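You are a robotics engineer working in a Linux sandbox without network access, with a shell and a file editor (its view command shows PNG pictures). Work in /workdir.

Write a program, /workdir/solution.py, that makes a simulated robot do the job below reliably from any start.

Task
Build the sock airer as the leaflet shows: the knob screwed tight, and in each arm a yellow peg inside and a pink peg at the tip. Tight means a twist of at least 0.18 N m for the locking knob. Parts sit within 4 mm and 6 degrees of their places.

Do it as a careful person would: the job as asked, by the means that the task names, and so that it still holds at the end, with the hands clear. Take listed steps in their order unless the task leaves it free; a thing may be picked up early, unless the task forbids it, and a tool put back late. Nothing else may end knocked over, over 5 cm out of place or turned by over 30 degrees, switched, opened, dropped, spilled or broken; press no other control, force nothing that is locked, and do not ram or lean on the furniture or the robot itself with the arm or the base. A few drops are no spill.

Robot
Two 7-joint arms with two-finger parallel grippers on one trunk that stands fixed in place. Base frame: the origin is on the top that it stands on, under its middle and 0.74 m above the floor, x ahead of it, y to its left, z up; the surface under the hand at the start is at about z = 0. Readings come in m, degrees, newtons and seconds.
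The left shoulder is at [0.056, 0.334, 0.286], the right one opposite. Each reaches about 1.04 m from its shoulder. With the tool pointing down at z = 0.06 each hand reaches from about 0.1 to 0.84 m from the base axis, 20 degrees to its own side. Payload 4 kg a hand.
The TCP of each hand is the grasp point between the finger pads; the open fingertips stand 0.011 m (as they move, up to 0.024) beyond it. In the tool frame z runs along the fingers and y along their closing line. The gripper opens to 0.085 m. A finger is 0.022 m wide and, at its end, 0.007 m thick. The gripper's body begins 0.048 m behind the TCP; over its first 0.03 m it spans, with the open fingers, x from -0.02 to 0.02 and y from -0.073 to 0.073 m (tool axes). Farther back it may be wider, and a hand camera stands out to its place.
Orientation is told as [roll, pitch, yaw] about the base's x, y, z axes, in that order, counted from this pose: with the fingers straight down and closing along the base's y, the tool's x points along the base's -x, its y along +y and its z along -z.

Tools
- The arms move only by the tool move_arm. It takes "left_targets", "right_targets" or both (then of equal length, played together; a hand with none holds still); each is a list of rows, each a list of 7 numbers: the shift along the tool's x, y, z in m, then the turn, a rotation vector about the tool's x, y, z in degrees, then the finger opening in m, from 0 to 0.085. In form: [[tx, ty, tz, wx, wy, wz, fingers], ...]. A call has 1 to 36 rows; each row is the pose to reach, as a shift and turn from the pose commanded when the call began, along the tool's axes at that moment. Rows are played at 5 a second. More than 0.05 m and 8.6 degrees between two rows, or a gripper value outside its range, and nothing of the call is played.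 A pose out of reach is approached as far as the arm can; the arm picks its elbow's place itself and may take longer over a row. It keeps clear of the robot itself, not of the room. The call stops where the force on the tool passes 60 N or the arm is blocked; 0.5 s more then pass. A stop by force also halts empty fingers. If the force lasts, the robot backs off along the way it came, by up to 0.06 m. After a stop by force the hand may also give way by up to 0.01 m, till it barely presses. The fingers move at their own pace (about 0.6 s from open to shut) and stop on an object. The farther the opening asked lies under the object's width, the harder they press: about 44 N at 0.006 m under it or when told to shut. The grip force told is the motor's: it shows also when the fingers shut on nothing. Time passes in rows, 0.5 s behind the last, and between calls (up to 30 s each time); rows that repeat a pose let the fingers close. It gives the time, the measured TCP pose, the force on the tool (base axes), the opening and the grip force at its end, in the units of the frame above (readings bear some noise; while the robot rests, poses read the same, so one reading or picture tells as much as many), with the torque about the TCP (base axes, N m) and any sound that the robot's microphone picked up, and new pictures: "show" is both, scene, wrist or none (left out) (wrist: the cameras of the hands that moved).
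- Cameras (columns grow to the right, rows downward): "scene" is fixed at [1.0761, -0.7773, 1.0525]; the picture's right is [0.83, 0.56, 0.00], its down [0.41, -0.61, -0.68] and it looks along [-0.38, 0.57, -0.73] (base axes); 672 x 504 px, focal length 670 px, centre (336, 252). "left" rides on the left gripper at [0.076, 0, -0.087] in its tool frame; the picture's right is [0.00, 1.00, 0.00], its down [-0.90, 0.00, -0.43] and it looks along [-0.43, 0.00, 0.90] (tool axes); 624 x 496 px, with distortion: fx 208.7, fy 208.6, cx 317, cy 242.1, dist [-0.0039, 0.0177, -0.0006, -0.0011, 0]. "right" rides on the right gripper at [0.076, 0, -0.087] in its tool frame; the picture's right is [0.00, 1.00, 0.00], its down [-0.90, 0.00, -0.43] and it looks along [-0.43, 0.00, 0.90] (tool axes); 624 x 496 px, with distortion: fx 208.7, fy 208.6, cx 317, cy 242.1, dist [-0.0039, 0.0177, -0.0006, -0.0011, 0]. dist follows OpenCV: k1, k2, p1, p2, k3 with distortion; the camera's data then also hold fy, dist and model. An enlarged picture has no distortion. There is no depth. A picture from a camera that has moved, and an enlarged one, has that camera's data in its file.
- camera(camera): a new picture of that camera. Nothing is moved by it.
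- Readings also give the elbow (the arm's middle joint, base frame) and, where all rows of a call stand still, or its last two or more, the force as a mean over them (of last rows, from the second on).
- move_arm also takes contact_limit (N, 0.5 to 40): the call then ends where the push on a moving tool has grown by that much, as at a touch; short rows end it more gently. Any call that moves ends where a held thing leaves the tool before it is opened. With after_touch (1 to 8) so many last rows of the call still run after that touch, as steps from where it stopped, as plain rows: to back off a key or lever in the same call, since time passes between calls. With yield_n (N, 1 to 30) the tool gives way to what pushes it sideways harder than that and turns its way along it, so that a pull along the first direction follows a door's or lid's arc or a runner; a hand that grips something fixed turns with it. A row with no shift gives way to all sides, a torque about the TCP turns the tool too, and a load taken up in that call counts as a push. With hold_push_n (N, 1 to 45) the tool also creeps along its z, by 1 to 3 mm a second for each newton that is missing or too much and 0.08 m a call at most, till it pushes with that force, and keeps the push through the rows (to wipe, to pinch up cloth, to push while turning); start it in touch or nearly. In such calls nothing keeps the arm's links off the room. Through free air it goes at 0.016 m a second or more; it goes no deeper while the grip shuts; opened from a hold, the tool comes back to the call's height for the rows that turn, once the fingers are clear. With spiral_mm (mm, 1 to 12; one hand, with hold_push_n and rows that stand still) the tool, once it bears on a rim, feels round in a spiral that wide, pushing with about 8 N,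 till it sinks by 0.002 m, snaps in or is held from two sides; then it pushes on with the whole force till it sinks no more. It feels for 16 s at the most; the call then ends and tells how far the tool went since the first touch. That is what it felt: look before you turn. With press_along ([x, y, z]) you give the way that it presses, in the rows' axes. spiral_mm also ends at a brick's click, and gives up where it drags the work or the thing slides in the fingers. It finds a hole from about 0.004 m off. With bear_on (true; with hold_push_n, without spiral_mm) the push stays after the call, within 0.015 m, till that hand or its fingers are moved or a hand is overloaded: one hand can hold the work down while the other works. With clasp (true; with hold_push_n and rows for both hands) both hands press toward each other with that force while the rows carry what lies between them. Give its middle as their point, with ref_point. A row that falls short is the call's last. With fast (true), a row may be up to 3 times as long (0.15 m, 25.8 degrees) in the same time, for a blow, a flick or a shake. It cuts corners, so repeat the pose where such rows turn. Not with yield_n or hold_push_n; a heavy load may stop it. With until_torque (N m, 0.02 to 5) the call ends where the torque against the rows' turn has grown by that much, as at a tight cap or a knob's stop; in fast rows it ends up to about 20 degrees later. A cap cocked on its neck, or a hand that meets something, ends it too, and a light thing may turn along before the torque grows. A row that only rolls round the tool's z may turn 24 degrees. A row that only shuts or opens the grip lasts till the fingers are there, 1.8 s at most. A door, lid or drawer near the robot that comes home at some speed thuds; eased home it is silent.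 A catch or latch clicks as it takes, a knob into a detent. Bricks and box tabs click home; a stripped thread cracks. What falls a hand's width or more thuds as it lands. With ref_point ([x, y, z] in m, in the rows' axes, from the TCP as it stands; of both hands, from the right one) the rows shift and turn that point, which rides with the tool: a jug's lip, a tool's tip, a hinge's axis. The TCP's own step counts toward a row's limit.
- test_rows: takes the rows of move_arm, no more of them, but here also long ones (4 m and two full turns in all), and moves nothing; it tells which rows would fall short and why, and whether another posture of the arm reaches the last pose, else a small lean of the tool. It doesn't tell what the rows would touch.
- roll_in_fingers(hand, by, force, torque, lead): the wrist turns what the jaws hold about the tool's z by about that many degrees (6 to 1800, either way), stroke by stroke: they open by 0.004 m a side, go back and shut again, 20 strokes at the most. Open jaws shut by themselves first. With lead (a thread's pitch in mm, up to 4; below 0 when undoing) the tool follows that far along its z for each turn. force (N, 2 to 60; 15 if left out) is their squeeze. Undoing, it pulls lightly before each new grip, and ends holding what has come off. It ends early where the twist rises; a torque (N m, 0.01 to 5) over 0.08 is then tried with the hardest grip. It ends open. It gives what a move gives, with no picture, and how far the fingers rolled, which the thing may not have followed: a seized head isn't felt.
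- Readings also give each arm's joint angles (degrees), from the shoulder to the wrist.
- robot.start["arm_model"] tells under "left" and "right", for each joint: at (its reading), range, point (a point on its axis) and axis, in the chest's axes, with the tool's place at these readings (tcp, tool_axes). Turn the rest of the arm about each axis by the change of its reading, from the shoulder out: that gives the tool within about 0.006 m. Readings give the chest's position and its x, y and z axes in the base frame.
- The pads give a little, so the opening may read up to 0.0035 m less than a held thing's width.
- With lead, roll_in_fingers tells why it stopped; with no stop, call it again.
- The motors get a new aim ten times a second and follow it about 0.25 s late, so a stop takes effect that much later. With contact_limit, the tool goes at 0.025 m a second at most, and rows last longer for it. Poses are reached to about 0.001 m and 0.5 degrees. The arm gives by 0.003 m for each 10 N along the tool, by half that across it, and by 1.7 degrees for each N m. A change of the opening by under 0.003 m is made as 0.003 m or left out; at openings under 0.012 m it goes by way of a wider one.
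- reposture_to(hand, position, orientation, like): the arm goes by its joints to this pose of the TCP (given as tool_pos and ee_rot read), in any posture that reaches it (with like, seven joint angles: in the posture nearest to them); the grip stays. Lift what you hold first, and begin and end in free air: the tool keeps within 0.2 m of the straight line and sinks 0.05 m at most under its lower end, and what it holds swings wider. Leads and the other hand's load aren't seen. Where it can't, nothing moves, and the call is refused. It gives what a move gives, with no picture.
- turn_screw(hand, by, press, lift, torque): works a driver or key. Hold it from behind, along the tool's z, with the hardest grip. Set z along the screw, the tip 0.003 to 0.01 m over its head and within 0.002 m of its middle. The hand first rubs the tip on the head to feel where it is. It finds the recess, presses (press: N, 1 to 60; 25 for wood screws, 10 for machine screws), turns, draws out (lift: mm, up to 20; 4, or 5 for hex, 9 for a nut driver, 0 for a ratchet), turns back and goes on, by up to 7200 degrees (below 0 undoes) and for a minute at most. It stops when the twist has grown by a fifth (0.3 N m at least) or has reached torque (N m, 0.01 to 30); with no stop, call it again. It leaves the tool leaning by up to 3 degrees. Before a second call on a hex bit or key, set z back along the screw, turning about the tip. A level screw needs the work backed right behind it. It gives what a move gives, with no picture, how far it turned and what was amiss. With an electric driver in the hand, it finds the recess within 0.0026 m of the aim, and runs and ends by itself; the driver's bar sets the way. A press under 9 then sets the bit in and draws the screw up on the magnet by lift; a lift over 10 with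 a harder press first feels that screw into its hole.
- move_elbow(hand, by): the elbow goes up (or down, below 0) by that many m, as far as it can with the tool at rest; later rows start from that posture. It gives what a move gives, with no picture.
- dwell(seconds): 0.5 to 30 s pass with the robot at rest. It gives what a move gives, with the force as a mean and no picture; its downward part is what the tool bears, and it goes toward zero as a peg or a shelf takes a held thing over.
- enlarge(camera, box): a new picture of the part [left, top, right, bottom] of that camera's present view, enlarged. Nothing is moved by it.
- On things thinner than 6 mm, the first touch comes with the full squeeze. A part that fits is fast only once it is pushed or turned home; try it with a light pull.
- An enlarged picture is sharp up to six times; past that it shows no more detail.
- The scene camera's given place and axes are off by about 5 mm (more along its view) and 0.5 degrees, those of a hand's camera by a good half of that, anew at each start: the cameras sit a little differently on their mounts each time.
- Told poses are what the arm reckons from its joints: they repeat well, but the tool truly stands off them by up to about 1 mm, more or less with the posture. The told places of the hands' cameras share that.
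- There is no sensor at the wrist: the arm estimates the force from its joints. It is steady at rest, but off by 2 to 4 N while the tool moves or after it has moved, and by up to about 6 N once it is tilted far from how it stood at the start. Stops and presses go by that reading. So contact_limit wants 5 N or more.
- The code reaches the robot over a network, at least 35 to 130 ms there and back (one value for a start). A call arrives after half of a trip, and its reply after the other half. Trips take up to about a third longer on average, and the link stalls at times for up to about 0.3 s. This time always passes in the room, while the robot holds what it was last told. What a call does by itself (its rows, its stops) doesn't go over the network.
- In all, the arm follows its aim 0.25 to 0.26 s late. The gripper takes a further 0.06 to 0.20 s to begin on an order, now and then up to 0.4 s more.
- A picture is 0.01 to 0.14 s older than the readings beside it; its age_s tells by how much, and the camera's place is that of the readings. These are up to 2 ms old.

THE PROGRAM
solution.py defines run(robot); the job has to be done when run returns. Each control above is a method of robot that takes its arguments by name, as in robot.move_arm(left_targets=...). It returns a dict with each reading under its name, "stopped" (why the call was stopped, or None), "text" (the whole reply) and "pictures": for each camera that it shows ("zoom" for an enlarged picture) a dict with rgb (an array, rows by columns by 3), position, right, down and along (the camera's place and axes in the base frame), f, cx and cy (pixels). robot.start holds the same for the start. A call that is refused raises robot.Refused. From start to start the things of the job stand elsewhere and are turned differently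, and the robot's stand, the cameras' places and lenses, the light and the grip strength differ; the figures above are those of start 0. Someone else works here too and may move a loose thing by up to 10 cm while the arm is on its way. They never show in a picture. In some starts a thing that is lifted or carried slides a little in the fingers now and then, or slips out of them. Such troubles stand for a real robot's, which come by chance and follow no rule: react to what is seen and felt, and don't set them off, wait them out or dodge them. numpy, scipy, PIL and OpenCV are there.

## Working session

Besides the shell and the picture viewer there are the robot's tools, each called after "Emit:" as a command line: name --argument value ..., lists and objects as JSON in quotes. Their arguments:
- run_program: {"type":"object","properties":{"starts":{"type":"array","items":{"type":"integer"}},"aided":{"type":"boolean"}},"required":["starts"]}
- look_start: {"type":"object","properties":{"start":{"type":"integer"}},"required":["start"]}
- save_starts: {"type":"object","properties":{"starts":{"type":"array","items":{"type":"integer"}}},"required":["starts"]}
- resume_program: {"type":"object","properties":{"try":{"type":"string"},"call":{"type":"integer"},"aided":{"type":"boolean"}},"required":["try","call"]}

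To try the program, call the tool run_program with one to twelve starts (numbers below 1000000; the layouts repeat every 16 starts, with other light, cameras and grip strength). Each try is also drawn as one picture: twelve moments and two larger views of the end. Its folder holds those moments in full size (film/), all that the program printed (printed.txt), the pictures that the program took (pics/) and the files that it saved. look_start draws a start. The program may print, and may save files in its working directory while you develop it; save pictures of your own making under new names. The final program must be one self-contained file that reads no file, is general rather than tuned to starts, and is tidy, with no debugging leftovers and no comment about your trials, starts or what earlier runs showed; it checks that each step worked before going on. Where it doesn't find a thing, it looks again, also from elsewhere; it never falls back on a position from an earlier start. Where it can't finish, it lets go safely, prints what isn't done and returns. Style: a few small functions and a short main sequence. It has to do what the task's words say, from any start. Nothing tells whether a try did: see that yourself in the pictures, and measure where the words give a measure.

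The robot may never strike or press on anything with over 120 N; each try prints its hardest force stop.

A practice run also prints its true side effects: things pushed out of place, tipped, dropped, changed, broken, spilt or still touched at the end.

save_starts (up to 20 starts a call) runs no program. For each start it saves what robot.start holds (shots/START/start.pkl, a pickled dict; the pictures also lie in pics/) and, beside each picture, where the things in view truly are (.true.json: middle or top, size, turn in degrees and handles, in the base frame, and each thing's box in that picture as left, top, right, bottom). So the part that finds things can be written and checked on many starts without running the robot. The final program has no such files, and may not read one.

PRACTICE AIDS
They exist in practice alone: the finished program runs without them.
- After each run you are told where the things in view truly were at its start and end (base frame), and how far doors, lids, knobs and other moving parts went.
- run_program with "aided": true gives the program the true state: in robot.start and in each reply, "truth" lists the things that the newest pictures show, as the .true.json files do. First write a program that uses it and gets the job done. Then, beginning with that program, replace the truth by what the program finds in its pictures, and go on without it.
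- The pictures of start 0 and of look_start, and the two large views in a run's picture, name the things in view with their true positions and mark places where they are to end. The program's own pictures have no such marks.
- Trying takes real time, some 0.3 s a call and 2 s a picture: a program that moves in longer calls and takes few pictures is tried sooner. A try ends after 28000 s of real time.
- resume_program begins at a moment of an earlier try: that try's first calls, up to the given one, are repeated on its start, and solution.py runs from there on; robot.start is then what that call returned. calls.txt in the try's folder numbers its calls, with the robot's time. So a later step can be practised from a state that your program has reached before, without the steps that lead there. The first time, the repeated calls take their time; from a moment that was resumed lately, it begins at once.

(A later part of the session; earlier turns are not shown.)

```bash
cd /workdir && cat src/80_handling* src/90_main*
```

```text
# ---------------------------------------------------------------- handling parts

CLEAR_HEIGHT, MOUTH, LEAD_IN = 0.178, 2.5 * MM, 5.5 * MM
GIVE = 0.7 * MM  # of the robot, for each newton
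ARM_HINGE, ARM_STIFFNESS, MOST_SAG = 8 * MM, 0.11, 4.5  # a clamped arm sags about a point: N m a degree, degrees
KNOB_PITCH, KNOB_TORQUE = 1.25, 0.38


def grip(hand, T, width):
    """Closes in on a grip from just behind it and shuts the fingers; backs off if they don't get the part."""
    opening = hand.asked
    hand.trim(back(T, 0.025))
    if not hand.line(T, contact_limit=8) or gap(hand.T, T)[0] < 0.002:
        hand.trim(T)
        hand.fingers(0)
        if abs(hand.opening - width) <= 4:
            return
        hand.fingers(opening)
    hand.line(back(hand.T, HOVER))
    raise Trouble("the fingers did not get the part")


def let_go(hand, opening):
    hand.held = None
    hand.fingers(opening)
    hand.line(back(hand.T, HOVER))


def pick_up(room, kind):
    """Lifts the part of a kind that is best to get, after a close look at it."""
    planner = Planner(room, kind)
    plan = planner.pickup(room.lying(kind))
    for looks in range(4):
        if plan is None:
            raise Trouble(f"there is no room to grip the {kind.name}")
        hand, part, T = plan.hand, plan.part, plan.part.T @ plan.grasp.T
        distance, angle = gap(back(T, HOVER), hand.T)
        if looks and distance < 0.015 and angle < 12:
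            break
        with room.trying(T):
            room.go(hand, back(T, HOVER), plan.opening, [T, *plan.away])
            if looks < 3:
                measure_loose(room, hand, part)
                plan = planner.pickup([part], stay=hand)
    hand.asked, (*way, away) = min(plan.opening, OPEN), plan.away
    with room.trying(T):
        grip(hand, T, plan.grasp.width)
        hand.take(part)
        if hand.play(through([T, *way]), contact_limit=12):
            hand.line(T)
            let_go(hand, plan.opening)
            raise Trouble(f"the {kind.name} does not come free")
    hand.line(away)


def pass_over(room, giver, plan):
    """Hands the held part to the other hand, high over the table."""
    part, taker = giver.held, giver.other
    room.go(giver, plan.place @ inverse(giver.hold))
    seen = measure_held(room, giver)
    T = part.T @ plan.grasp.T
    taker.travel(back(T, HOVER), room.things, plan.opening, [T])
    if not measure_held(room, giver, taker) and not seen:
        raise Trouble(f"the {part.kind.name} is not seen well in the fingers")
    grip(taker, part.T @ plan.grasp.T, plan.grasp.width)
    taker.take(part)
    let_go(giver, plan.release)


def put_down(room, hand):
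    """Lays the held part on a free spot of the table, amid the things that stand there."""
    def option_at(i):
        above = shifted(poses[i], Z * 0.02)
        space = min(clearance(body, others, 0.018) for body in (part.at(above @ hand.hold), Body(gripper(opening), above)))
        if space > 0.005 and hand.reaches([back(poses[i], HOVER), poses[i]], others):
            return Spot(strains[i] + (0.018 - space) / MM, poses[i])
        return None

    part, others, opening = hand.held, room.obstacles(hand, hand.held), min(hand.opening + 14, OPEN)
    border = ConvexHull(np.vstack([apply(body.T, body.solid.corners)[:, :2] for body in room.fixtures.values()])).equations
    z = -min(part.at(pose(R=DOWN) @ hand.hold).bottom, Body(gripper(hand.opening), pose(R=DOWN)).bottom)
    poses = np.array([pose((x, y, z), turn(Z, yaw) @ DOWN) for x in np.arange(0.2, 0.8, 0.04) for y in np.arange(-0.5, 0.5, 0.04)
                      for yaw in range(0, 360, 45) if (border @ (x, y, 1)).max() < -0.05]).reshape(-1, 4, 4)
    strains = hand.kinematics.strain(poses)
    spot, room.stale = cheapest(strains, option_at), True
    if spot is None:
        raise Trouble("there is no place to put the part down")
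    room.go(hand, back(spot.T, HOVER), onward=[spot.T])
    hand.line(spot.T, 0.004, contact_limit=6)
    let_go(hand, opening)


def enter(hand, mouth, feel):
    """Lowers the part from just over its seat into the mouth, with feel also by feeling round.

    Gives the force that was read in free air, or None if the part did not go in.
    """
    inside = shifted(mouth, -Z * (MOUTH + LEAD_IN))
    hand.line(shifted(mouth, Z * 0.002), contact_limit=8)
    rest = hand.force
    hand.trim(mouth)
    hand.line(inside, 0.002, contact_limit=7)
    if feel and hand.T[2, 3] > inside[2, 3] + 0.002:
        hand.play([hand.T] * 2, hold_push_n=9, spiral_mm=4, press_along=(-hand.T[2, :3]).tolist())
    return rest if hand.T[2, 3] < inside[2, 3] + 0.002 else None


def push(hand, seat, distance, limit, rest, firm):
    """Pushes down by a distance, if firm till it bears with the limit's force, and eases off; gives how far it got.

    The tool leans along with an arm of the airer that sags under the push.
    """
    start = aim = hand.T
    lever = seat.place[0, 3] - ARM_HINGE if seat.holder.solid is ARM else 0.0
    sunk, sag, force, easing = 0.0, 0.0, 0.0, False
    for _ in range(30):
        ahead = distance + firm * (0.003 + 0.3 * lever) - (start[2, 3] - hand.T[2, 3])
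        easing = easing or force > limit or ahead < MM
        if easing and force < 3:
            break
        sunk += -force * GIVE if easing else np.clip(min((limit + 3 - force) * GIVE, ahead), 0.002, 0.006)
        sag = 0.0 if easing else np.clip(force * lever / ARM_STIFFNESS, sag, min(sag + 2, MOST_SAG))
        last, aim = aim, swung(shifted(start, -Z * sunk), seat.T[:3, 3], seat.T[:3, 1], sag)
        hand.line(hand.T @ inverse(last) @ aim)
        force = hand.force[2] - rest[2]
    return start[2, 3] - hand.T[2, 3]


def withdraw(hand, height):
    """Lifts the tool straight to a height, unless the held part sticks; tells whether it came free."""
    before = hand.T
    if hand.line(shifted(before, Z * (height - before[2, 3])), 0.003, contact_limit=8) and hand.T[2, 3] < height - 0.004:
        hand.trim(before)
        return False
    return True


def screw(hand):
    """Turns the knob down the stud, stroke by stroke; tells whether it got tight."""
    hand.held = None
    for _ in range(4):
        reply = hand.call("roll_in_fingers", hand=hand.side, by=1800, lead=KNOB_PITCH, torque=KNOB_TORQUE, force=15)
        hand.asked = hand.opening
        if "torque asked" in (reply["stopped"] or ""):
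            return True
    return False


def beside_seat(room, hand, seat, home):
    """Tool poses that hold the part clear of the airer and beside its seat, first where the seat is best seen."""
    def hiding(T):
        sight = unit(apply(inverse(T @ CAMERA), points))
        blocked = hidden(points, apply(T, CAMERA[:3, 3]), [Body(gripper(hand.opening), T), hand.held.at(T @ hand.hold)])
        return np.mean(blocked | (sight[:, 2] < 0.68))

    points, others = apply(seat.holder.T, seat.holder.solid.skin), room.obstacles(hand, hand.held)
    points = points[np.linalg.norm(points - seat.T[:3, 3], axis=1) < 0.04]
    final = home @ inverse(hand.hold)
    over = shifted(final, Z * (CLEAR_HEIGHT - hand.held.at(home).bottom))
    poses = np.array([shifted(over, turn(Z, yaw_of(seat.T) + way) @ (reach, 0, 0))
                      for reach in (0.032, 0.07) for way in range(0, 360, 45)])
    costs = [hiding(T) + 6 * gap(T, over)[0] for T in poses] + np.minimum(hand.kinematics.strain(poses), 20) / 20
    return (T for T in poses[np.argsort(costs)]
            if hand.tool_room(T, others, 0.006) > 0.005 and hand.reaches([T, over, final], others))


def sight_seat(room, hand, plan, attempt):
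    """Holds the part beside its seat and measures both, from one side or else from another."""
    home = plan.seat.T @ plan.spin
    for T in list(itertools.islice(beside_seat(room, hand, plan.seat, home), attempt, attempt + 8, 2)):
        room.go(hand, T, onward=[home @ inverse(hand.hold)])
        if measure_held(room, hand) and measure_seat(room, hand, plan.seat):
            return
    raise Trouble(f"the {hand.held.kind.name} and its seat are not seen as they should be")


def try_seat(room, hand, plan, yaw, feel):
    """Brings the part over its seat and pushes it in. If that fails, it lifts it off again; tells whether it is in."""
    part, seat, kind = hand.held, plan.seat, hand.held.kind
    T = seat.T @ plan.spin @ upright((0, 0, 0), yaw) @ inverse(hand.hold)
    over = shifted(T, Z * (CLEAR_HEIGHT - part.at(seat.T).bottom))
    hand.line(over)
    rest = enter(hand, shifted(T, Z * (kind.entry + MOUTH)), feel)
    if rest is not None:
        distance = hand.T[2, 3] - T[2, 3] - plan.short
        travel = push(hand, seat, distance, kind.force, rest, firm=not plan.short)
        measure_held(room, hand)
        offset = seat.offset(part.T)
        if travel > min(0.006, distance - 0.003) and offset.aside < 0.006 and offset.above < kind.entry - 0.004 and offset.angle < 15:
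            return True
    return not withdraw(hand, over[2, 3])


def insert(room, hand, planner, plan):
    """Measures the held part against its seat and pushes it in. After a miss it looks again and feels for the way."""
    part = hand.held
    for attempt, yaw in enumerate((0, 0, 6, -6) if part.kind is HUBS else (0, 0, 0)):
        sight_seat(room, hand, plan, attempt)
        plan = planner.delivery_to(hand, part, inverse(hand.hold), hand.opening, plan.seat, plan.spin)
        if plan is None:
            part.mishaps += 1
            return
        with contextlib.suppress(Slipped):
            if not try_seat(room, hand, plan, yaw, feel=attempt > 0):
                continue
        return leave_in_seat(room, hand, plan)
    raise Trouble(f"the {part.kind.name} does not go into its seat")


def leave_in_seat(room, hand, plan):
    """Lets go of a part that is in its seat, a knob that is held squarely only once it is screwed down."""
    part, seat = hand.held, plan.seat
    room.loose.remove(part)
    seat.part = part
    square = hand.opening > 20 and hand.hold[2, 2] < -0.997 and np.linalg.norm(hand.hold[:2, 3]) < 0.0025
    tight = part.kind is KNOBS and square and screw(hand)
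    let_go(hand, max(plan.opening, hand.asked))
    inspect(room, seat, hand)
    seat.home &= tight or part.kind is not KNOBS


def fingertips_at(T, point, opening, R):
    """The tool pose, turned as given, that has its fingertips at a point in mm of a frame."""
    return pose(apply(T, np.array(point) * MM), R) @ pose(-Z * fingertip(opening) * MM)


def hover_over(room, part, frame, point, opening, yaws, leans):
    """Brings the handiest hand over a point of a seated part; gives it, and its pose with the fingertips there."""
    others, heading = room.besides(part), yaw_of(frame)
    poses = np.array([fingertips_at(frame, point, opening, turn(Z, heading + yaw) @ DOWN @ turn(Y, lean))
                      for yaw in yaws for lean in leans])
    costs = np.array([hand.kinematics.strain(poses) + turning_cost(hand.T, poses) for hand in room.hands])
    for h, i in zip(*np.unravel_index(np.argsort(costs, axis=None)[:np.isfinite(costs).sum()], costs.shape)):
        hand, T = room.hands[h], poses[i]
        if clearance(Body(gripper(opening), T), others, ROOMY) > TIGHTEST and hand.reaches([back(T, HOVER), T], room.obstacles(hand, part)):
            room.go(hand, back(T, HOVER), opening, [T])
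            return hand, T
    raise Trouble(f"no hand gets at the {part.kind.name}")


def drive_home(room, seat):
    """Presses a part that stands proud into its seat with the fingertips, or screws the knob down."""
    part, (point, opening) = seat.part, seat.kind.drive
    hand, T = hover_over(room, part, part.T, point, opening, range(0, 360, 30), (0,) if part.kind is KNOBS else (0, -15, 15))
    inspect(room, seat, hand)
    T = fingertips_at(part.T, point, opening, T[:3, :3])
    room.go(hand, back(T, HOVER), opening, [T])
    seat.drives, tight = seat.drives + 1, True
    if part.kind is KNOBS:
        hand.trim(back(T, 0.02))
        hand.line(T, contact_limit=8)
        tight = screw(hand)
    else:
        hand.trim(shifted(T, Z * 0.006))
        push(hand, seat, seat.offset(part.T).above + 0.007, part.kind.force + 4 * min(seat.drives, 3), hand.force, firm=True)
    hand.line(back(T, HOVER))
    inspect(room, seat, hand)
    seat.home &= tight


def straighten(room, seat, straight_pose):
    """Swings an arm back in its socket, by shutting the fingers on it where it belongs."""
    seat.drives += 1
    hand, T = hover_over(room, seat.part, straight_pose, (72, 0, 0), 42, (0, 180), (0, -20, 20, -40, 40))
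    grip(hand, T, 19)
    hand.trim(T)
    let_go(hand, 42)


def deliver(room, hand):
    """Takes the held part on: into a seat, to the other hand if that one can do better, or else back to the table."""
    part = hand.held
    if part.mishaps > 2:
        return put_down(room, hand)
    measure_held(room, hand)
    planner, held = Planner(room, part.kind), (hand, part, inverse(hand.hold), hand.opening)
    delivery = planner.delivery(*held)
    handover = planner.handover(*held) if delivery is None or delivery.cost > 8 else None
    if handover and (delivery is None or handover.cost + 2 < delivery.cost):
        return pass_over(room, hand, handover)
    if delivery is None:
        raise Trouble(f"the {part.kind.name} cannot go in as it is held")
    return insert(room, hand, planner, delivery)
# ---------------------------------------------------------------- the job

def next_step(room, kind):
    """Does the next thing that brings a part of this kind nearer to its seat."""
    holding = [hand for hand in room.hands if hand.held]
    proud = [seat for seat in room.seats if seat.kind is kind and seat.part and not seat.home]
    if holding:
        deliver(room, holding[0])
    elif proud:
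        drive_home(room, proud[0])
    elif room.lying(kind) and not room.stale:
        pick_up(room, kind)
    else:
        survey(room, kind)
        if not room.lying(kind):
            raise Trouble(f"no {kind.name} is in sight")


def in_order(room, kinds):
    """Reviews the airer and straightens its arms; tells whether all parts of these kinds were as they should be."""
    review(room)
    crooked = [(seat, T) for seat, T in crooked_arms(room) if seat.drives < 4]
    for seat, T in crooked:
        straighten(room, seat, T)
    return not crooked and not any(room.unfinished(kind) for kind in kinds)


def take_stock(room):
    """After a mishap: notes what has left the fingers and draws the hands away from the work."""
    for hand in room.hands:
        if hand.held and hand.opening < 4:
            room.leads.append((hand.held.middle, hand.held.kind))
            hand.held = None
        elif hand.held:
            hand.held.mishaps += 1
        if hand.T[2, 3] < 0.22 and not withdraw(hand, hand.T[2, 3] + 0.04):
            let_go(hand, hand.opening + 14)


def mount_all(room, kind, problems):
    """Fits all parts of a kind and reviews the airer; after a mishap it looks round anew. Tells whether it got done."""
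    lost, kinds = not room.fixtures, KINDS[:KINDS.index(kind) + 1]
    for _ in range(18 + 7 * kind.count):
        try:
            if lost:
                get_bearings(room)
                lost = False
            if not any(seat.kind is kind for seat in room.seats):
                room.add_seats(kind)
            due = [other for other in kinds if room.unfinished(other)]
            if due:
                next_step(room, due[0])
            elif kind is HUBS or in_order(room, kinds):
                return True
        except problems as problem:
            print(f"Looking again: {problem}.")
            with contextlib.suppress(*problems):
                take_stock(room)
            lost = True
    return False


def run(robot):
    room, problems = Room(robot), (Trouble, robot.Refused)
    all(mount_all(room, kind, problems) for kind in KINDS)
    for hand in room.hands:
        with contextlib.suppress(*problems):
            if hand.held:
                put_down(room, hand)
        with contextlib.suppress(*problems):
            hand.park(room.things)
    undone = [f"{kind.name} ({room.unfinished(kind)} of {kind.count})" for kind in KINDS if room.unfinished(kind)]
    print("Not done: " + ", ".join(undone) if undone else "The airer is built.")
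```

```bash
cd /workdir && cat src/20_vision* src/30_kinematics*
```

```text
# ---------------------------------------------------------------- pictures and model fitting

def ramp(value, low, high):
    return np.clip((value - low) / (high - low), 0, 1)


class View:
    """A picture without distortion or colour cast, its camera's pose, and the hands that stood in the way."""

    def __init__(self, picture, mount, white, hands):
        axes = Rotation.from_matrix(np.c_[picture["right"], picture["down"], picture["along"]]).as_matrix()
        self.told = pose(picture["position"], axes)
        self.T, self.hands = self.told @ mount, list(hands)
        self.f, self.centre = picture["f"], np.array([picture["cx"], picture["cy"]]) - 0.5
        self.image = cv2.GaussianBlur(np.minimum(picture["rgb"] / white, 255 / white.max()).astype(np.float32), (0, 0), 0.8)
        self.glare = (picture["rgb"].min(axis=2) > 222).astype(np.float32)
        self.size = np.array(self.image.shape[1::-1])
        self.tints, self.patch_lists, self.ridge_maps = {}, {}, {}

    @property
    def eye(self):
        return self.T[:3, 3]

    def project(self, points):
        p = apply(inverse(self.T), points)
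        return self.f * p[..., :2] / np.maximum(p[..., 2:], 1e-3) + self.centre

    def shows(self, uv, border=4):
        return np.all((uv > border) & (uv < self.size - 1 - border), axis=-1)

    def pixels_per_mm(self, point):
        return self.f * MM / np.linalg.norm(point - self.eye)

    def rays(self, uv):
        uv = np.asarray(uv, float)
        return unit(np.concatenate([(uv - self.centre) / self.f, np.ones_like(uv[..., :1])], axis=-1) @ self.T[:3, :3].T)

    def ground(self, uv, z):
        """Where the pixels' rays come down to a height."""
        rays = self.rays(uv)
        return self.eye + rays * (z - self.eye[2]) / np.minimum(rays[..., 2:], -0.05)

    def cover(self, bodies, margin):
        """A coarse mask of the pixels whose view of the table the bodies block."""
        uv = np.stack(np.meshgrid(*(np.arange(0, length, 4) + 1.5 for length in self.size)), axis=2)
        mask = hidden(self.ground(uv, 0.0).reshape(-1, 3), self.eye, bodies, margin).reshape(uv.shape[:2])
        return np.kron(mask, np.ones((4, 4), bool))[:self.size[1], :self.size[0]]

    @cached_property
    def tone(self):
        """A picture in which the green table is dark, grey things lighter and white ones lightest."""
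        r, g = np.log(self.image[..., 0] + 12), np.log(self.image[..., 1] + 12)
        return r + 1.5 * np.minimum(r - g, 0.1)

    def ridges(self, slack):
        """At half size and for twelve directions: how surely an edge runs that way within slack pixels."""
        if slack not in self.ridge_maps:
            small = cv2.pyrDown(self.image)
            gx, gy = (cv2.Sobel(small, -1, *order) / (8 * (small.mean(axis=2, keepdims=True) + 40)) for order in ((1, 0), (0, 1)))
            whole = np.sum(gx ** 2 + gy ** 2, axis=2) + 1e-9
            across = [np.sum((gx * np.cos(a) - gy * np.sin(a)) ** 2, axis=2) for a in np.radians(np.arange(0, 180, 15))]
            sure = [ramp(part / whole, 0.8, 0.93) * whole / (whole + 0.05 ** 2) for part in across]
            self.ridge_maps[slack] = np.array([cv2.GaussianBlur(cv2.dilate(layer, np.ones((3, 3)), iterations=slack // 2),
                                                                (0, 0), 0.5 + slack / 3) for layer in sure])
        return self.ridge_maps[slack]

    def tint(self, colour):
        """For each pixel, from 0 to 1, how surely it has that colour."""
        if colour not in self.tints:
            r, g, b = np.moveaxis(self.image / (self.image.max(axis=2, keepdims=True) + 12), 2, 0)
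            tint = {"yellow": lambda: ramp(np.minimum(g, 2 * r - g) - b, 0.16, 0.23),
                    "pink": lambda: ramp(np.minimum(2 * (r - g), r + b - 2 * g), 0.11, 0.17),
                    "blue": lambda: ramp(b - np.maximum(r, g), 0.1, 0.22)}[colour]().astype(np.float32)
            glare = self.image.min(axis=2) > 205
            self.tints[colour] = np.where(glare, cv2.morphologyEx(tint, cv2.MORPH_CLOSE, np.ones((9, 9))), tint)
        return self.tints[colour]

    def mask(self, colour):
        """The pixels that surely have a colour, with thin lines across it closed."""
        sure = cv2.blur(self.tint(colour), (2, 2))
        return cv2.morphologyEx(sure, cv2.MORPH_CLOSE, np.ones((1 + 2 * round(0.002 * self.f),) * 2)) > 0.75

    def patches(self, colour):
        """Far points along the rays of some pixels of a colour, and for each the number of its patch."""
        if colour not in self.patch_lists:
            labels = ndimage.label(self.mask(colour))[0][::5, ::5]
            self.patch_lists[colour] = self.eye + self.rays(5 * np.argwhere(labels)[:, ::-1]), labels[labels > 0]
        return self.patch_lists[colour]


def sample(image, uv):
    uv = uv.astype(np.float32)
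    return cv2.remap(image, uv[..., 0], uv[..., 1], cv2.INTER_LINEAR, borderMode=cv2.BORDER_REPLICATE)


def hidden(points, eye, bodies, margin=0.5 * MM):
    """Whether any of the bodies lies between each point and the eye."""
    result = np.zeros(len(points), bool)
    rays = points - eye
    for body in bodies:
        along = np.clip((rays @ (body.middle - eye)) / np.sum(rays * rays, axis=1), 0, 1)
        near = np.linalg.norm(eye + along[:, None] * rays - body.middle, axis=1) < body.solid.radius + margin
        near &= ~result
        if near.any():
            local = inverse(body.T)
            result[near] = body.solid.hides(apply(local, points[near]), apply(local, eye), margin)
    return result


def coverage(body, view, others):
    """The share that a body explains of the patches of its colour that it touches, apart from its like and the hands."""
    if not body.colour:
        return 1.0
    points, numbers = view.patches(body.colour)
    inside = hidden(points, view.eye, [body], 0.8 * MM)
    rest = points[np.isin(numbers, numbers[inside]) & ~inside]
    stray = ~hidden(rest, view.eye, [*view.hands, *(other for other in others if other.colour == body.colour)], 2 * MM)
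    return inside.sum() / max(inside.sum() + stray.sum(), 1)


def visible_edges(body, view, others):
    """The body's edge points that the view should show, and which of them are on an outline."""
    edges, eye = body.solid.edges, apply(inverse(body.T), view.eye)
    sight = unit(eye - edges.points)
    face1, face2 = np.sum(sight * edges.n1, axis=1), np.sum(sight * edges.n2, axis=1)
    outline = face1 * face2 < 0
    i = np.flatnonzero(outline | (edges.sharp & (np.minimum(face1, face2) > 0.08)))
    i = i[view.shows(view.project(apply(body.T, edges.points[i])))]
    i = i[~body.solid.hides(edges.points[i], eye, -0.03 * MM)]
    i = i[~hidden(apply(body.T, edges.points[i]), view.eye, [*others, *view.hands])]
    return i, outline[i]


Match = namedtuple("Match", "slope offset weight found length normal")


def match_edges(body, view, visible, sigma):
    """Looks across each visible edge point for the picture's edge, some sigma pixels to either side.

    Gives the pixels that the point moves for a nudge of the body, the pixels that it should move,
    a weight, how well an edge was found there (0 to 1), the pixels of edge that it stands for and its normal.
    """
    (i, outline), edges, R = visible, body.solid.edges, body.T[:3, :3]
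    points = apply(body.T, edges.points[i])
    uv = view.project(points)
    tangent = view.project(points + edges.along[i] @ R.T) - uv
    length, tangent = np.linalg.norm(tangent, axis=1), unit(tangent)
    normal = tangent[:, ::-1] * [-1, 1]
    local = apply(inverse(view.T), points)
    slope = np.c_[normal, -np.sum(normal * local[:, :2], axis=1) / local[:, 2]] @ view.T[:3, :3].T
    slope *= view.f / local[:, 2:]
    outward = np.where(np.sum(slope * ((edges.n1 + edges.n2)[i] @ R.T), axis=1) < 0, -1, 1)[:, None]
    normal, slope = normal * outward, slope * outward

    steps = np.arange(-int(2.5 * sigma + 4), int(2.5 * sigma + 4) + 1)
    line = uv[:, None] + steps[:, None] * normal[:, None]
    profile = sum(sample(view.image, line + k * tangent[:, None]) for k in (-1.5, 0, 1.5)) / 3
    gradient = np.linalg.norm(profile[:, 2:] - profile[:, :-2], axis=2) / 2
    before, here, after = gradient[:, :-2], gradient[:, 1:-1], gradient[:, 2:]
    peak = (here >= before) & (here > after)
    offset = steps[2:-2] + peak * 0.5 * (before - after) / np.minimum(before - 2 * here + after, -1e-6)
    contrast = (here / (profile[:, 2:-2].mean(axis=2) + 40)) ** 2
    found = contrast / (contrast + 0.025 ** 2)
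    if body.colour:
        tint, glare = sample(view.tint(body.colour), line), sample(view.glare, line)
        inner, outer, maybe = tint[:, :-4], tint[:, 4:], np.maximum(0.1 + 0.9 * tint, 0.6 * glare)
        found = np.where(outline[:, None], np.maximum(found * maybe[:, :-4] * (1 - 0.4 * outer), inner - outer),
                         found * np.maximum(maybe[:, :-4], maybe[:, 4:]))
        length *= 1 - 0.8 * glare[:, np.abs(steps) <= 4].min(axis=1)
    found = found * peak * np.exp(-0.5 * (offset / sigma) ** 2)
    best = np.arange(len(i)), found.argmax(axis=1)
    length = np.minimum(length, 20) * np.where(outline, 1.0, 0.6)
    return Match(np.c_[slope, np.cross(points - body.T[:3, 3], slope)], offset[best],
                 found[best] * length / (8 * sigma ** 2), found[best], length, normal)


def robust_step(slope, offset, weight, sigma, stiffness, pull):
    """The nudge that best explains the edge offsets, against a spring that pulls to the prior pose."""
    x = np.zeros(slope.shape[1])
    for k in range(3):
        w = weight / (1 + ((offset - slope @ x) / (sigma * (1.5, 0.8, 0.5)[k])) ** 2)
        x = np.linalg.solve(slope.T @ (slope * w[:, None]) + stiffness, slope.T @ (w * offset) + stiffness @ pull)
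    return x


def spring(mm, degrees, axes=np.eye(3)):
    """Stiffness of a prior on a pose, from its spread along and about the given axes."""
    spread = np.r_[np.broadcast_to(mm, 3) * MM, np.radians(np.broadcast_to(degrees, 3))]
    both = np.kron(np.eye(2), axes)
    return both @ np.diag(spread ** -2.0) @ both.T


def search_widths(first, last):
    count = int(np.ceil(np.log(first / last) / np.log(1.6)))
    return [first, *np.geomspace(first, last, count + 1), last]


class Fit(namedtuple("Fit", "T score seen weakest covered", defaults=(0, 0, 0, 1))):
    """A pose and what speaks for it.

    Score is the share of the visible edges found there, and weakest that share in the worst direction.
    Seen is the length of edge in view, in mm. Covered is the share of the colour there that is explained.
    """

    @property
    def evidence(self):
        return (self.score * self.covered ** 2 - 0.35) * self.seen


def slide(body, view, others, reach, count=1):
    """Slides the body across the view, by up to reach (mm), to places where its edges roughly meet the picture's."""
    (i, outline), edges, scale = visible_edges(body, view, others), body.solid.edges, view.pixels_per_mm(body.middle)
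    if not len(i):
        return []
    uv, ahead = (view.project(apply(body.T, edges.points[i] + k * edges.along[i])) for k in (0, 1))
    way = np.rint(np.arctan2(*(ahead - uv).T) / np.pi * 12).astype(int) % 12
    length = np.linalg.norm(ahead - uv, axis=1) / scale * np.where(outline, 1.0, 0.6)
    shifts = np.array(list(itertools.product(np.arange(-reach, reach + 0.1, 1.25), repeat=2)))
    x, y = np.clip(np.rint((uv + scale * shifts[:, None]) / 2).astype(int), 0, view.size // 2 - 1).T
    score = length @ view.ridges(round(0.45 * scale))[way[:, None], y, x] / length.sum()
    places = []
    for _ in range(count):
        best = score.argmax()
        places.append(Fit(shifted(body.T, view.T[:3, :2] @ shifts[best] * MM), score[best], length.sum()))
        score[np.linalg.norm(shifts - shifts[best], axis=1) < 2] = 0
    return places


def fit(body, views, others=(), stiffness=spring(5, 10), search=2.0):
    """Fits the body's pose to the edges in the views, looking up to about twice search (mm) away."""
    moved, finest = body.at(body.T), 0.15 if len(views) == 1 else 0.3
    for k, width in enumerate(search_widths(search, finest)):
        if k % 2 == 0:
            shown = [(view, visible_edges(moved, view, others)) for view in views]
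            shown = [(view, visible) for view, visible in shown if len(visible[0])]
        if not shown:
            return Fit(body.T)
        scales = [view.pixels_per_mm(moved.middle) for view, _ in shown]
        sigmas = [max(width * scale, 1.2) for scale in scales]
        matches = [match_edges(moved, view, visible, sigma) for (view, visible), sigma in zip(shown, sigmas)]
        slope, offset, weight, found, length, normal = (np.concatenate(column) for column in zip(*matches))
        counts = [len(m.offset) for m in matches]
        moved.T = nudged(moved.T, robust_step(slope, offset, weight, np.repeat(sigmas, counts), stiffness,
                                              difference(body.T, moved.T)))
    shares = np.linalg.solve((normal.T * length) @ normal + 0.01 * np.eye(2), (normal.T * length * found) @ normal)
    return Fit(moved.T, found @ length / length.sum(), np.sum(length / np.repeat(scales, counts)),
               np.linalg.eigvals(shares).real.min(), coverage(moved, views[0], others))


def best_fit(body, starts, views, others, stiffness, search, enough=1.0):
    """The best of the fits from several starting poses; it stops at one that is good enough."""
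    fits = []
    for T in starts:
        fits.append(fit(body.at(T), views, others, stiffness, search))
        if min(fits[-1].score, fits[-1].covered) >= enough:
            break
    return max(fits, key=lambda found: found.evidence, default=Fit(body.T))


def refit(body, view, others, stiffness, reach, besides=()):
    """Fits a body that should be within reach (mm) of its pose, or of one of some other poses besides."""
    ray, slid = unit(body.middle - view.eye), []
    give = stiffness[:3, :3] @ ray / (ray @ stiffness[:3, :3] @ ray)
    for T in (body.T, *besides):
        for found in slide(body.at(T), view, others, reach, 3):
            start = shifted(found.T, -ray * (give @ (found.T[:3, 3] - T[:3, 3])))
            slid.append(found._replace(T=start, covered=coverage(body.at(start), view, others) ** 0.5))
    starts = [found.T for found in sorted(slid, key=lambda found: -found.evidence)[:5 + len(besides) // 8]]
    return best_fit(body, [body.T, *starts], [view], others, stiffness, 1.5, 0.93)


def calibrate(body, views, stiffness):
    """How a hand camera truly sits against its told place, from its views of one body at rest."""
    mount, moved = np.eye(4), body.at(body.T)
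    both = np.block([[stiffness, np.zeros((6, 6))], [np.zeros((6, 6)), spring(4, 0.3)]])
    for width in search_widths(8.0, 0.25):
        columns = []
        for view in views:
            view.T = view.told @ mount
            sigma = max(width * view.pixels_per_mm(moved.middle), 1.2)
            m = match_edges(moved, view, visible_edges(moved, view, ()), sigma)
            R, lever = view.told[:3, :3], np.cross(np.eye(3), view.eye - moved.T[:3, 3])
            carried = np.block([[R, lever @ R], [np.zeros((3, 3)), R]])
            columns.append((np.c_[m.slope, -m.slope @ carried], m.offset, m.weight, np.full(len(m.offset), sigma)))
        x = robust_step(*map(np.concatenate, zip(*columns)), both,
                        np.r_[difference(body.T, moved.T), difference(np.eye(4), mount)])
        moved.T, mount = nudged(moved.T, x[:6]), nudged(mount, x[6:])
    for view in views:
        view.T = view.told @ mount
    return mount, moved.T


# ---------------------------------------------------------------- arm kinematics

def turns(axis, radians):
    """Rotation matrices about one axis for an array of angles."""
    K = np.cross(np.eye(3), axis)
    a = np.asarray(radians)[..., None, None]
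    return np.eye(3) + np.sin(a) * K + (1 - np.cos(a)) * (K @ K)


class Kinematics:
    """Forward and inverse kinematics of one arm, for many postures at once."""

    def __init__(self, start, side):
        model = start["arm_model"][side]
        chest = pose(start["chest position"], np.array(start["chest axes"]).T)
        self.limit = np.array(model["range"], float)
        self.axes = unit(model["axis"]) @ chest[:3, :3].T
        self.points = apply(chest, model["point"])
        self.tool = chest @ pose(model["tcp"], np.array(model["tool_axes"]).T)
        tool, points, axes = self.forward(-np.array([model["at"]]))
        self.tool, self.points, self.axes = tool[0], points[0], axes[0]
        self.sign = np.sign(self.axes[:, 1] + self.axes[:, 2])
        self.shoulder = np.r_[self.points[0, :2], self.points[1, 2]]
        self.upper, self.fore, self.hand = np.diff([*self.points[[1, 3, 5], 2], self.tool[2, 3]])

    def forward(self, q):
        """Tool poses, joint places and joint axes for postures in degrees."""
        R, p = np.tile(np.eye(3), (len(q), 1, 1)), np.zeros((len(q), 3))
        points, axes = [], []
        for axis, point, angle in zip(self.axes, self.points, np.radians(q).T):
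            points.append(R @ point + p)
            axes.append(R @ axis)
            R = R @ turns(axis, angle)
            p = points[-1] - R @ point
        T = np.tile(np.eye(4), (len(q), 1, 1))
        T[:, :3, :3], T[:, :3, 3] = R, p
        return T @ self.tool, np.stack(points, 1), np.stack(axes, 1)

    def settle(self, q, T, steps=3):
        """Moves postures onto tool poses by the least joint motion, as the robot does."""
        for _ in range(steps):
            now, points, axes = self.forward(q)
            error = np.c_[T[:, :3, 3] - now[:, :3, 3], rotvec(T[:, :3, :3] @ now[:, :3, :3].transpose(0, 2, 1))]
            J = np.concatenate([np.cross(axes, now[:, None, :3, 3] - points), axes], axis=2)
            move = J @ np.linalg.solve(J.transpose(0, 2, 1) @ J + 1e-5 * np.eye(6), error[..., None])
            q = q + np.clip(np.degrees(move[..., 0]), -20, 20)
        return q

    def solve(self, T, swivel):
        """Postures for tool poses, with the elbow swung from straight up by so many degrees."""
        reach = self.wrists(T)
        length = np.clip(np.linalg.norm(reach, axis=1, keepdims=True), 0.15, self.upper + self.fore - 0.002)
        u = unit(reach)
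        up = unit(Z - u * u[:, 2:])
        out = np.cos(np.radians(swivel))[:, None] * up + np.sin(np.radians(swivel))[:, None] * np.cross(u, up)
        ahead = (self.upper ** 2 - self.fore ** 2 + length ** 2) / (2 * length)
        elbow = ahead * u + np.sqrt(self.upper ** 2 - ahead ** 2) * out
        R, q = np.tile(np.eye(3), (len(T), 1, 1)), []
        for link in (elbow, length * u - elbow, T[:, :3, 2]):
            d = np.einsum("nij,ni->nj", R, unit(link))
            way = np.where(np.sum(d[:, :2] * u[:, :2], axis=1) < -0.1 * np.hypot(d[:, 0], d[:, 1]), -1, 1) if not q else 1
            q += [np.arctan2(way * d[:, 1], way * d[:, 0]), way * np.arccos(np.clip(d[:, 2], -1, 1))]
            R = R @ turns(Z, q[-2]) @ turns(Y, q[-1])
        rest = R.transpose(0, 2, 1) @ T[:, :3, :3] @ self.tool[:3, :3].T
        q.append(np.arctan2(rest[:, 1, 0], rest[:, 0, 0]))
        return self.settle(np.degrees(np.stack(q, 1)) * self.sign, T)

    def margin(self, q, T):
        """Degrees that postures keep from the joints' ends; negative where the pose is missed."""
        missed = np.linalg.norm(self.forward(q)[0][:, :3, 3] - T[:, :3, 3], axis=1) > 0.002
        room = np.minimum(q - self.limit[:, 0], self.limit[:, 1] - q)
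        room[:, 3] = np.minimum(room[:, 3], q[:, 3] - 14)
        return np.where(missed, -90.0, room.min(axis=1))

    def wrists(self, T):
        """Where the wrist stands from the shoulder for tool poses."""
        return T[:, :3, 3] - self.hand * T[:, :3, 2] - self.shoulder

    def stretch(self, T):
        return np.linalg.norm(self.wrists(T), axis=1)

    def within(self, T, near, far):
        """Tool poses moved level, as far as needed, so that the wrist keeps between two distances."""
        wrist, moved = self.wrists(T), T.copy()
        level = np.sqrt(np.maximum(np.clip(self.stretch(T), near, far) ** 2 - wrist[:, 2] ** 2, 0.01))
        moved[:, :2, 3] += unit(wrist[:, :2]) * level[:, None] - wrist[:, :2]
        return moved

    def strain(self, T):
        """A rough cost of tool poses near the table: leaning, stretching and rolling to the wrist's end."""
        stretch, lean = self.stretch(T), np.degrees(np.arccos(np.clip(-T[:, 2, 2], -1, 1)))
        rolled = -np.sum(unit(T[:, :2, 0]) * unit(self.wrists(T)[:, :2]), axis=1)
        cost = (lean / 25) ** 2 + 4 * (ramp(rolled, 0.7, 1) + ramp(stretch, 0.66, 0.72) + ramp(-stretch, -0.33, -0.27))
        return np.where((lean > 80) | (stretch > 0.72) | (stretch < 0.27), np.inf, cost)
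```

```bash
cd /workdir && cat src/40_hand* src/45_parts*
```

```text
# ---------------------------------------------------------------- hands

OPEN = 85
CAMERA = pose((0.076, 0, -0.087), np.c_[Y, unit([-0.903, 0, -0.43]), unit([-0.43, 0, 0.903])])


class Trouble(Exception):
    """A step did not go as planned."""


class Slipped(Trouble):
    """The fingers have shut on nothing where they held a part."""


def back(T, distance):
    """The tool pose drawn back along the fingers."""
    return shifted(T, -distance * T[:3, 2])


def straight(A, B, step=0.045):
    """Rows on the straight way from pose A to pose B, without A."""
    length, angle = gap(A, B)
    count = max(1, int(np.ceil(max(length / step, angle / 8.2))))
    return [nudged(A, difference(B, A) * k / count) for k in range(1, count + 1)]


def through(poses):
    """Rows on straight ways from the first pose through the others."""
    return [T for A, B in zip(poses, poses[1:]) if not np.allclose(A, B) for T in straight(A, B)]


def swings(A, B):
    """Two ways from pose A to pose B that turn about the vertical, one each way round."""
    D = B[:3, :3] @ A[:3, :3].T
    yaw = np.degrees(np.arctan2(D[1, 0] - D[0, 1], D[0, 0] + D[1, 1]))
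    rest = difference(pose(B[:3, 3], turn(Z, -yaw) @ B[:3, :3]), A)
    for angle in np.radians([yaw, yaw - np.copysign(360, yaw)]):
        count = 1 + int(max(np.linalg.norm(rest[:3]) / 0.04, np.hypot(angle, np.linalg.norm(rest[3:])) / 0.135))
        yield [nudged(nudged(A, rest * s), np.r_[0, 0, 0, 0, 0, angle * s]) for s in np.linspace(0, 1, count + 1)]


class Hand:
    """One arm with its gripper and its camera. Openings are in mm."""

    def __init__(self, robot, readings, side):
        self.robot, self.readings, self.side = robot, readings, side
        self.kinematics, self.lens = Kinematics(robot.start, side), robot.start["pictures"][side]
        self.column = Body(COLUMN, pose(self.kinematics.shoulder * [1, 1, 0]))
        self.mount, self.white, self.calibrated = np.eye(4), np.ones(3), False
        self.asked, self.held, self.hold, self.other = OPEN, None, None, None

    def call(self, control, **arguments):
        reply = getattr(self.robot, control)(**arguments)
        self.readings.update(reply)
        if self.held:
            self.held.T = self.T @ self.hold
        return reply

    def read(self, name):
        return np.array(self.readings[f"{self.side}_{name}"], float)

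    @property
    def T(self):
        return pose(self.read("tool_pos"), Rotation.from_euler("xyz", self.read("ee_rot"), True).as_matrix() @ DOWN)

    @property
    def opening(self):
        return int(np.clip(round(float(self.read("opening")) / MM), 0, OPEN))

    @property
    def posture(self):
        return self.read("joint angles")

    @property
    def force(self):
        return self.read("wrist_force")

    def limbs(self, q):
        """The forearm and the upper arm in a posture."""
        joints = self.kinematics.forward(q[None])[1][0]
        shoulder, elbow, wrist = self.kinematics.shoulder, joints[3], joints[5]
        return [Body(FOREARM, pointing(elbow, wrist - elbow)), Body(UPPER_ARM, pointing(shoulder, elbow - shoulder))]

    @property
    def bodies(self):
        return [Body(gripper(self.opening), self.T), *self.limbs(self.posture), self.column]

    def lookout(self, inward=-30, pitch=0):
        """A high pose ahead of the shoulder, turned toward the other hand by so many degrees."""
        ahead = turn(Z, inward if self.side == "right" else -inward)
        return pose(self.column.T[:3, 3] + ahead @ [0.42 + pitch / 500, 0, 0.36], ahead @ turn(Z, 180) @ DOWN @ turn(Y, pitch))

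    @cached_property
    def parked_posture(self):
        return next(self.postures([self.lookout()], ()))

    @cached_property
    def parked_bodies(self):
        return [Body(gripper(OPEN), self.lookout()), *self.limbs(self.parked_posture), self.column]

    def take(self, part):
        """From now on the part rides with the tool, where it is now."""
        self.held, self.hold = part, inverse(self.T) @ part.T

    def play(self, poses, opening=None, **options):
        """Moves through the poses; gives the reason if the robot stopped on the way."""
        self.asked = self.asked if opening is None else min(opening, OPEN)
        for first in range(0, len(poses), 36):
            rows = [[*map(float, np.r_[D[:3, 3], np.degrees(rotvec(D[:3, :3]))]), self.asked * MM]
                    for D in inverse(self.T) @ np.array(poses[first:first + 36])]
            stopped = self.call("move_arm", **{f"{self.side}_targets": rows}, **options)["stopped"]
            if self.held and self.opening < 4:
                raise Slipped("the part slipped out of the fingers")
            if stopped:
                return stopped
        return None

    def line(self, T, step=0.045, **options):
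        return self.play(straight(self.T, T, step), **options)

    def trim(self, T):
        """Goes to a pose nearby and takes out the small error that a move leaves."""
        for _ in range(3):
            length, angle = gap(T, self.T)
            if length < 0.35 * MM and angle < 0.3:
                break
            self.line(T)

    def fingers(self, opening):
        self.play([self.T], opening)

    def limb_room(self, q, obstacles, limit):
        return min(clearance(limb, [body for body in obstacles if body is not self.column], limit) for limb in self.limbs(q))

    def tool_room(self, T, obstacles, limit):
        """How far the gripper and what it holds keep from the obstacles at a pose."""
        moving = [Body(gripper(max(self.opening, self.asked)), T)] + ([self.held.at(T @ self.hold)] if self.held else [])
        return min(clearance(body, [*obstacles, self.column], limit) for body in moving)

    def postures(self, poses, obstacles):
        """Postures that reach the first pose and go on to the others with the limbs clear, the easiest first."""
        swivels = np.array([0.0, -20, 20, -40, 40, -65, 65])
        goals = np.repeat(np.array(poses)[:, None], len(swivels), axis=1)
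        chain = [self.kinematics.solve(goals[0], swivels)]
        for T in goals[1:]:
            chain.append(self.kinematics.settle(chain[-1], T, 4))
        margin = np.min([self.kinematics.margin(q, T) for q, T in zip(chain, goals)], axis=0)
        for i in np.argsort(np.abs(swivels) / 4 - np.minimum(margin, 20))[:4]:
            if margin[i] > 5 and all(self.limb_room(q[i], obstacles, 0.02) > 0.015 for q in chain):
                yield chain[0][i]

    def reaches(self, poses, obstacles):
        return next(self.postures(poses, obstacles), None) is not None

    def routes(self, start, goal):
        """Rows from pose to pose, over the things on the table or else direct, with the wrist kept in reach."""
        ends = self.kinematics.stretch(np.array([start, goal]))
        for lead, height in itertools.product((0, 0.1), (0.23, 0.32, 0.42, 0.0)):
            first, last = (back(T, lead * (T[2, 3] < 0.2)) for T in (start, goal))
            for swing in swings(*(shifted(T, Z * max(0, height - T[2, 3])) for T in (first, last))):
                way = [start]
                for T in (first, *self.kinematics.within(np.array(swing), min(0.3, *ends), max(0.69, *ends)), last):
                    if min(np.dot(gap(T, end), (1, MM)) for end in (way[-1], goal)) > 0.002:
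                        way.append(T)
                yield through([*way, goal]) or [goal]

    def route(self, start, posture, goal, obstacles, onward=()):
        """The first route from a pose and posture on which the joints stay in range and nothing is touched, or None."""
        here, there = (self.tool_room(T, obstacles, 0.012) - 0.002 for T in (start, goal))
        tool_needs, limbs_need = min(here, max(there, 0)), self.limb_room(posture, obstacles, 0.004) - 0.002
        for rows in self.routes(start, goal):
            poses, postures = rows + through([goal, *onward]), [posture]
            for T in poses:
                postures.append(self.kinematics.settle(postures[-1][None], T[None], 2)[0])
            margins = self.kinematics.margin(np.array(postures), np.array([start, *poses]))
            if (margins[1:].min() >= min(3, margins[0] - 1) and np.abs(np.diff(postures, axis=0)).max() < 30
                    and all(self.tool_room(T, obstacles, 0.012) > tool_needs for T in rows)
                    and all(self.limb_room(q, obstacles, 0.004) > limbs_need for q in postures[1:])):
                return rows
        return None

    def travel(self, goal, things, opening=None, onward=()):
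        """Goes to a pose in free air, in a posture from which the onward poses can be reached."""
        obstacles = [thing for thing in things if thing is not self.held] + self.other.bodies
        self.asked = self.asked if opening is None or self.held else min(opening, OPEN)
        rows = self.route(self.T, self.posture, goal, obstacles, onward) or self.change_posture(goal, obstacles, onward)
        if not rows or self.play(rows) or gap(self.T, goal)[0] > 0.005:
            raise Trouble(f"the {self.side} hand found no way to its goal")

    def change_posture(self, goal, obstacles, onward):
        """Goes by the joints, high over the table, to a posture from which a route leads to the goal, and gives that."""
        def high(T, far):
            return self.kinematics.within(shifted(T, Z * max(0, 0.36 - T[2, 3]))[None], 0.33, far)[0]

        self.play(self.route(self.T, self.posture, high(self.T, 0.66), obstacles) or [])
        for above in (high(goal, far) for far in (0.66, 0.55, 0.45)):
            for q in self.postures([above], obstacles) if self.tool_room(above, obstacles, 0.02) > 0.015 else ():
                if (rows := self.route(above, q, goal, obstacles, onward)) and self.repose(above, q, obstacles):
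                    return through([self.T, above]) + rows
        return None

    def repose(self, T, q, obstacles):
        """Goes by the joints to a pose and posture, if that way is clear; tells whether it did."""
        way = np.linspace(self.posture, q, 12)[1:]
        if all(self.tool_room(P, obstacles, 0.02) > 0.015 for P in self.kinematics.forward(way)[0]):
            with contextlib.suppress(self.robot.Refused):
                return self.call("reposture_to", hand=self.side, position=T[:3, 3].tolist(), like=q.tolist(),
                                 orientation=Rotation.from_matrix(T[:3, :3] @ DOWN).as_euler("xyz", True).tolist())
        return None

    def park(self, things):
        """Goes out of the other hand's way, with the elbow too."""
        if gap(self.T, self.lookout())[0] > 0.01:
            self.travel(self.lookout(), things)
            if gap(self.bodies[1].T, self.parked_bodies[1].T)[0] > 0.02:
                self.repose(self.lookout(), self.parked_posture, [thing for thing in things if thing is not self.held])

    def look(self, point=None, radius=1.0):
        """A picture of the surroundings of a point, or of all that the camera sees."""
        x, y, depth = Z if point is None else apply(inverse(self.T @ CAMERA @ self.mount), point)
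        size, scale = np.array(self.lens["rgb"].shape[1::-1]), self.lens["f"] / max(depth, 0.02)
        half = size / size[1] * np.clip(np.inf if point is None else radius * scale, size[1] / 12, size[1] / 2)
        centre = np.clip([x * scale + self.lens["cx"], y * scale + self.lens["cy"]], half, size - half)
        reply = self.call("enlarge", camera=self.side, box=[int(v) for v in np.r_[centre - half, centre + half]])
        return View(reply["pictures"]["zoom"], self.mount, self.white, self.bodies[:1] + self.other.bodies)

    def vantages(self, point, distance, things, pitches=(0, -25, 20, -45)):
        """Tool poses from which the camera sees a point clear of the fingers, the handiest first."""
        poses = []
        for yaw, pitch in itertools.product(range(0, 360, 30), pitches):
            R = turn(Z, yaw) @ DOWN @ turn(Y, pitch)
            poses.append(pose(point - R @ (distance * unit([-0.2, 0, 1]) + CAMERA[:3, 3]), R))
        poses = np.array(poses)
        cost = self.kinematics.strain(poses) + [gap(T, self.T)[1] / 60 for T in poses]
        obstacles = [thing for thing in things if thing not in (self.held, self.other.held)] + self.other.parked_bodies
        for i in np.argsort(cost)[:np.isfinite(cost).sum()]:
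            if self.tool_room(poses[i], obstacles, 0.02) > 0.015 and self.reaches([poses[i]], obstacles):
                yield poses[i]
# ---------------------------------------------------------------- parts, their grips and their seats

Grasp = namedtuple("Grasp", "T width cost family")
Offset = namedtuple("Offset", "aside above angle spin")
Site = namedtuple("Site", "centre across up half_across half_up width cost")


class Kind:
    """One kind of part, with lengths in mm.

    Spins are the turns that leave it the same. Entry is how far it goes into its seat, under a push of up to
    force newtons, and shorts are how far from home the hand may leave it. From there it is driven home
    with the fingertips at a point and an opening.
    """

    def __init__(self, name, solid, colour, count, spins, sites, entry, force, shorts, drive):
        self.name, self.solid, self.colour, self.count, self.sites = name, solid, colour, count, sites
        self.spins = [upright((0, 0, 0), 360 * k / spins) for k in range(spins)]
        self.entry, self.force, self.shorts, self.drive = entry * MM, force, np.array(shorts) * MM, drive

    @cached_property
    def grasps(self):
        """Tool poses in the part's frame: all round each pair of faces, with the pads at several depths.

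        Those cost more in which the pads cover little, or the camera sees a peg end-on.
        """
        result = []
        for number, site in enumerate(self.sites):
            face = np.array([a * site.half_across * site.across + b * site.half_up * site.up
                             for a, b in itertools.product(np.linspace(-0.9, 0.9, 10), repeat=2)])
            closing = np.cross(site.across, site.up)
            for angle, y in itertools.product(range(0, 360, 15), (1, -1)):
                z = turn(closing, angle) @ -site.up
                R = np.c_[np.cross(y * closing, z), y * closing, z]
                for aside, depth in itertools.product((0, -7, 7), (-1, 1.5, 3.5, 5.5, 8, 12)):
                    covered = np.mean((np.abs(face @ R[:, 0] - aside) < 11) & (face @ z < depth))
                    tcp = (site.centre + R @ [aside, 0, depth - fingertip(site.width)]) * MM
                    if covered > 0.28:
                        cost = site.cost + 4 * (1 - covered) ** 2 + 0.1 * abs(aside) + 0.02 * abs(depth - 5.5)
                        if self.solid is PEG:
                            cost += 2 * ramp(abs(unit(tcp + R @ CAMERA[:3, 3] + Z * 0.03)[2]), 0.9, 0.98)
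                        result.append(Grasp(pose(tcp, R), round(site.width), cost, (number, angle, y)))
        return result

    @cached_property
    def grasp_table(self):
        return np.array([g.T for g in self.grasps]), np.array([g.cost for g in self.grasps])


def around(count, z, half_across, half_up, width, cost=0.0):
    """Gripping sites across a part's upright axis, in evenly spread directions."""
    return [Site(Z * z, turn(Z, 180 * k / count) @ Y, Z, half_across, half_up, width, cost) for k in range(count)]


PEG_SITES = [Site(Z * 7.5, X, Z, 9.5, 6.5, 12, 0), Site(Z * 7.5, Y, Z, 5, 6.5, 21, 0.6),
             Site(Z * -16, X, Z, 6.5, 8, 8, 0.6), Site(Z * -16, Y, Z, 4, 8, 13, 0.6), Site(Z * -9, X, Y, 3.5, 2.7, 48, 4)]
ARM_SITES = [*(Site(X * x + Z * 5, X, Z, 11, 5, width, cost)
               for x, width, cost in ((8, 16, 1.5), (47, 19, 0), (68, 19, 0.8), (90, 19, 1.6))),
             *(Site(X * x + Z * 5, X, Y, 11, 9, 10, cost) for x, cost in ((22, 0.4), (47, 0), (70, 0.3), (94, 0.6))),
             *(Site(X * x + Z * 5, X, turn(X, roll) @ Z, 11, 1.5, 21.5, 4) for x in (47, 68) for roll in (-28, 28)),
             *around(2, -11, 5, 7, 10, 1.5)]
KNOB_SITES = around(6, 15, 3, 7, 33) + around(6, 2, 3, 2, 54, 1.5)

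HUBS = Kind("hub", HUB, "blue", 1, 6, around(3, 17, 8, 9, 61.5), 25.8, 10, [0], ((0, 0, 26), 20))
ARMS = Kind("arm", ARM, None, 6, 1, ARM_SITES, 21, 9, [0], ((6, 0, 10), 0))
KNOBS = Kind("locking knob", KNOB, "blue", 1, 12, KNOB_SITES, 13.8, 6, [7.8], ((0, 0, 12), 48))
YELLOW_PEGS = Kind("yellow peg", PEG, "yellow", 6, 2, PEG_SITES, 33, 24, [0, 9], ((0, 0, 15), 0))
PINK_PEGS = Kind("pink peg", PEG, "pink", 6, 2, PEG_SITES, 33, 24, [0, 9], ((0, 0, 15), 0))
KINDS = [HUBS, ARMS, KNOBS, YELLOW_PEGS, PINK_PEGS]


class Part(Body):
    def __init__(self, kind, T):
        super().__init__(kind.solid, T, kind.colour)
        self.kind, self.mishaps = kind, 0


class Seat:
    """A place for a part on the body that takes it: a position in mm and a turn, in that body's frame."""

    def __init__(self, kind, holder, position, yaw=0.0):
        self.kind, self.holder, self.part, self.home, self.drives = kind, holder, None, False, 0
        self.place = upright((0, 0, 0), yaw) @ pose(np.array(position) * MM)

    @property
    def T(self):
        return self.holder.T @ self.place

    def offset(self, T):
        """How a part at a pose stands to the seat: metres aside, metres above, degrees turned, and the nearest spin."""
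        spin = min(self.kind.spins, key=lambda spin: gap(T, self.T @ spin)[1])
        shift = T[:3, 3] - self.T[:3, 3]
        return Offset(np.linalg.norm(shift[:2]), shift[2], tilt_of(T) if self.kind is KNOBS else gap(T, self.T @ spin)[1], spin)
```

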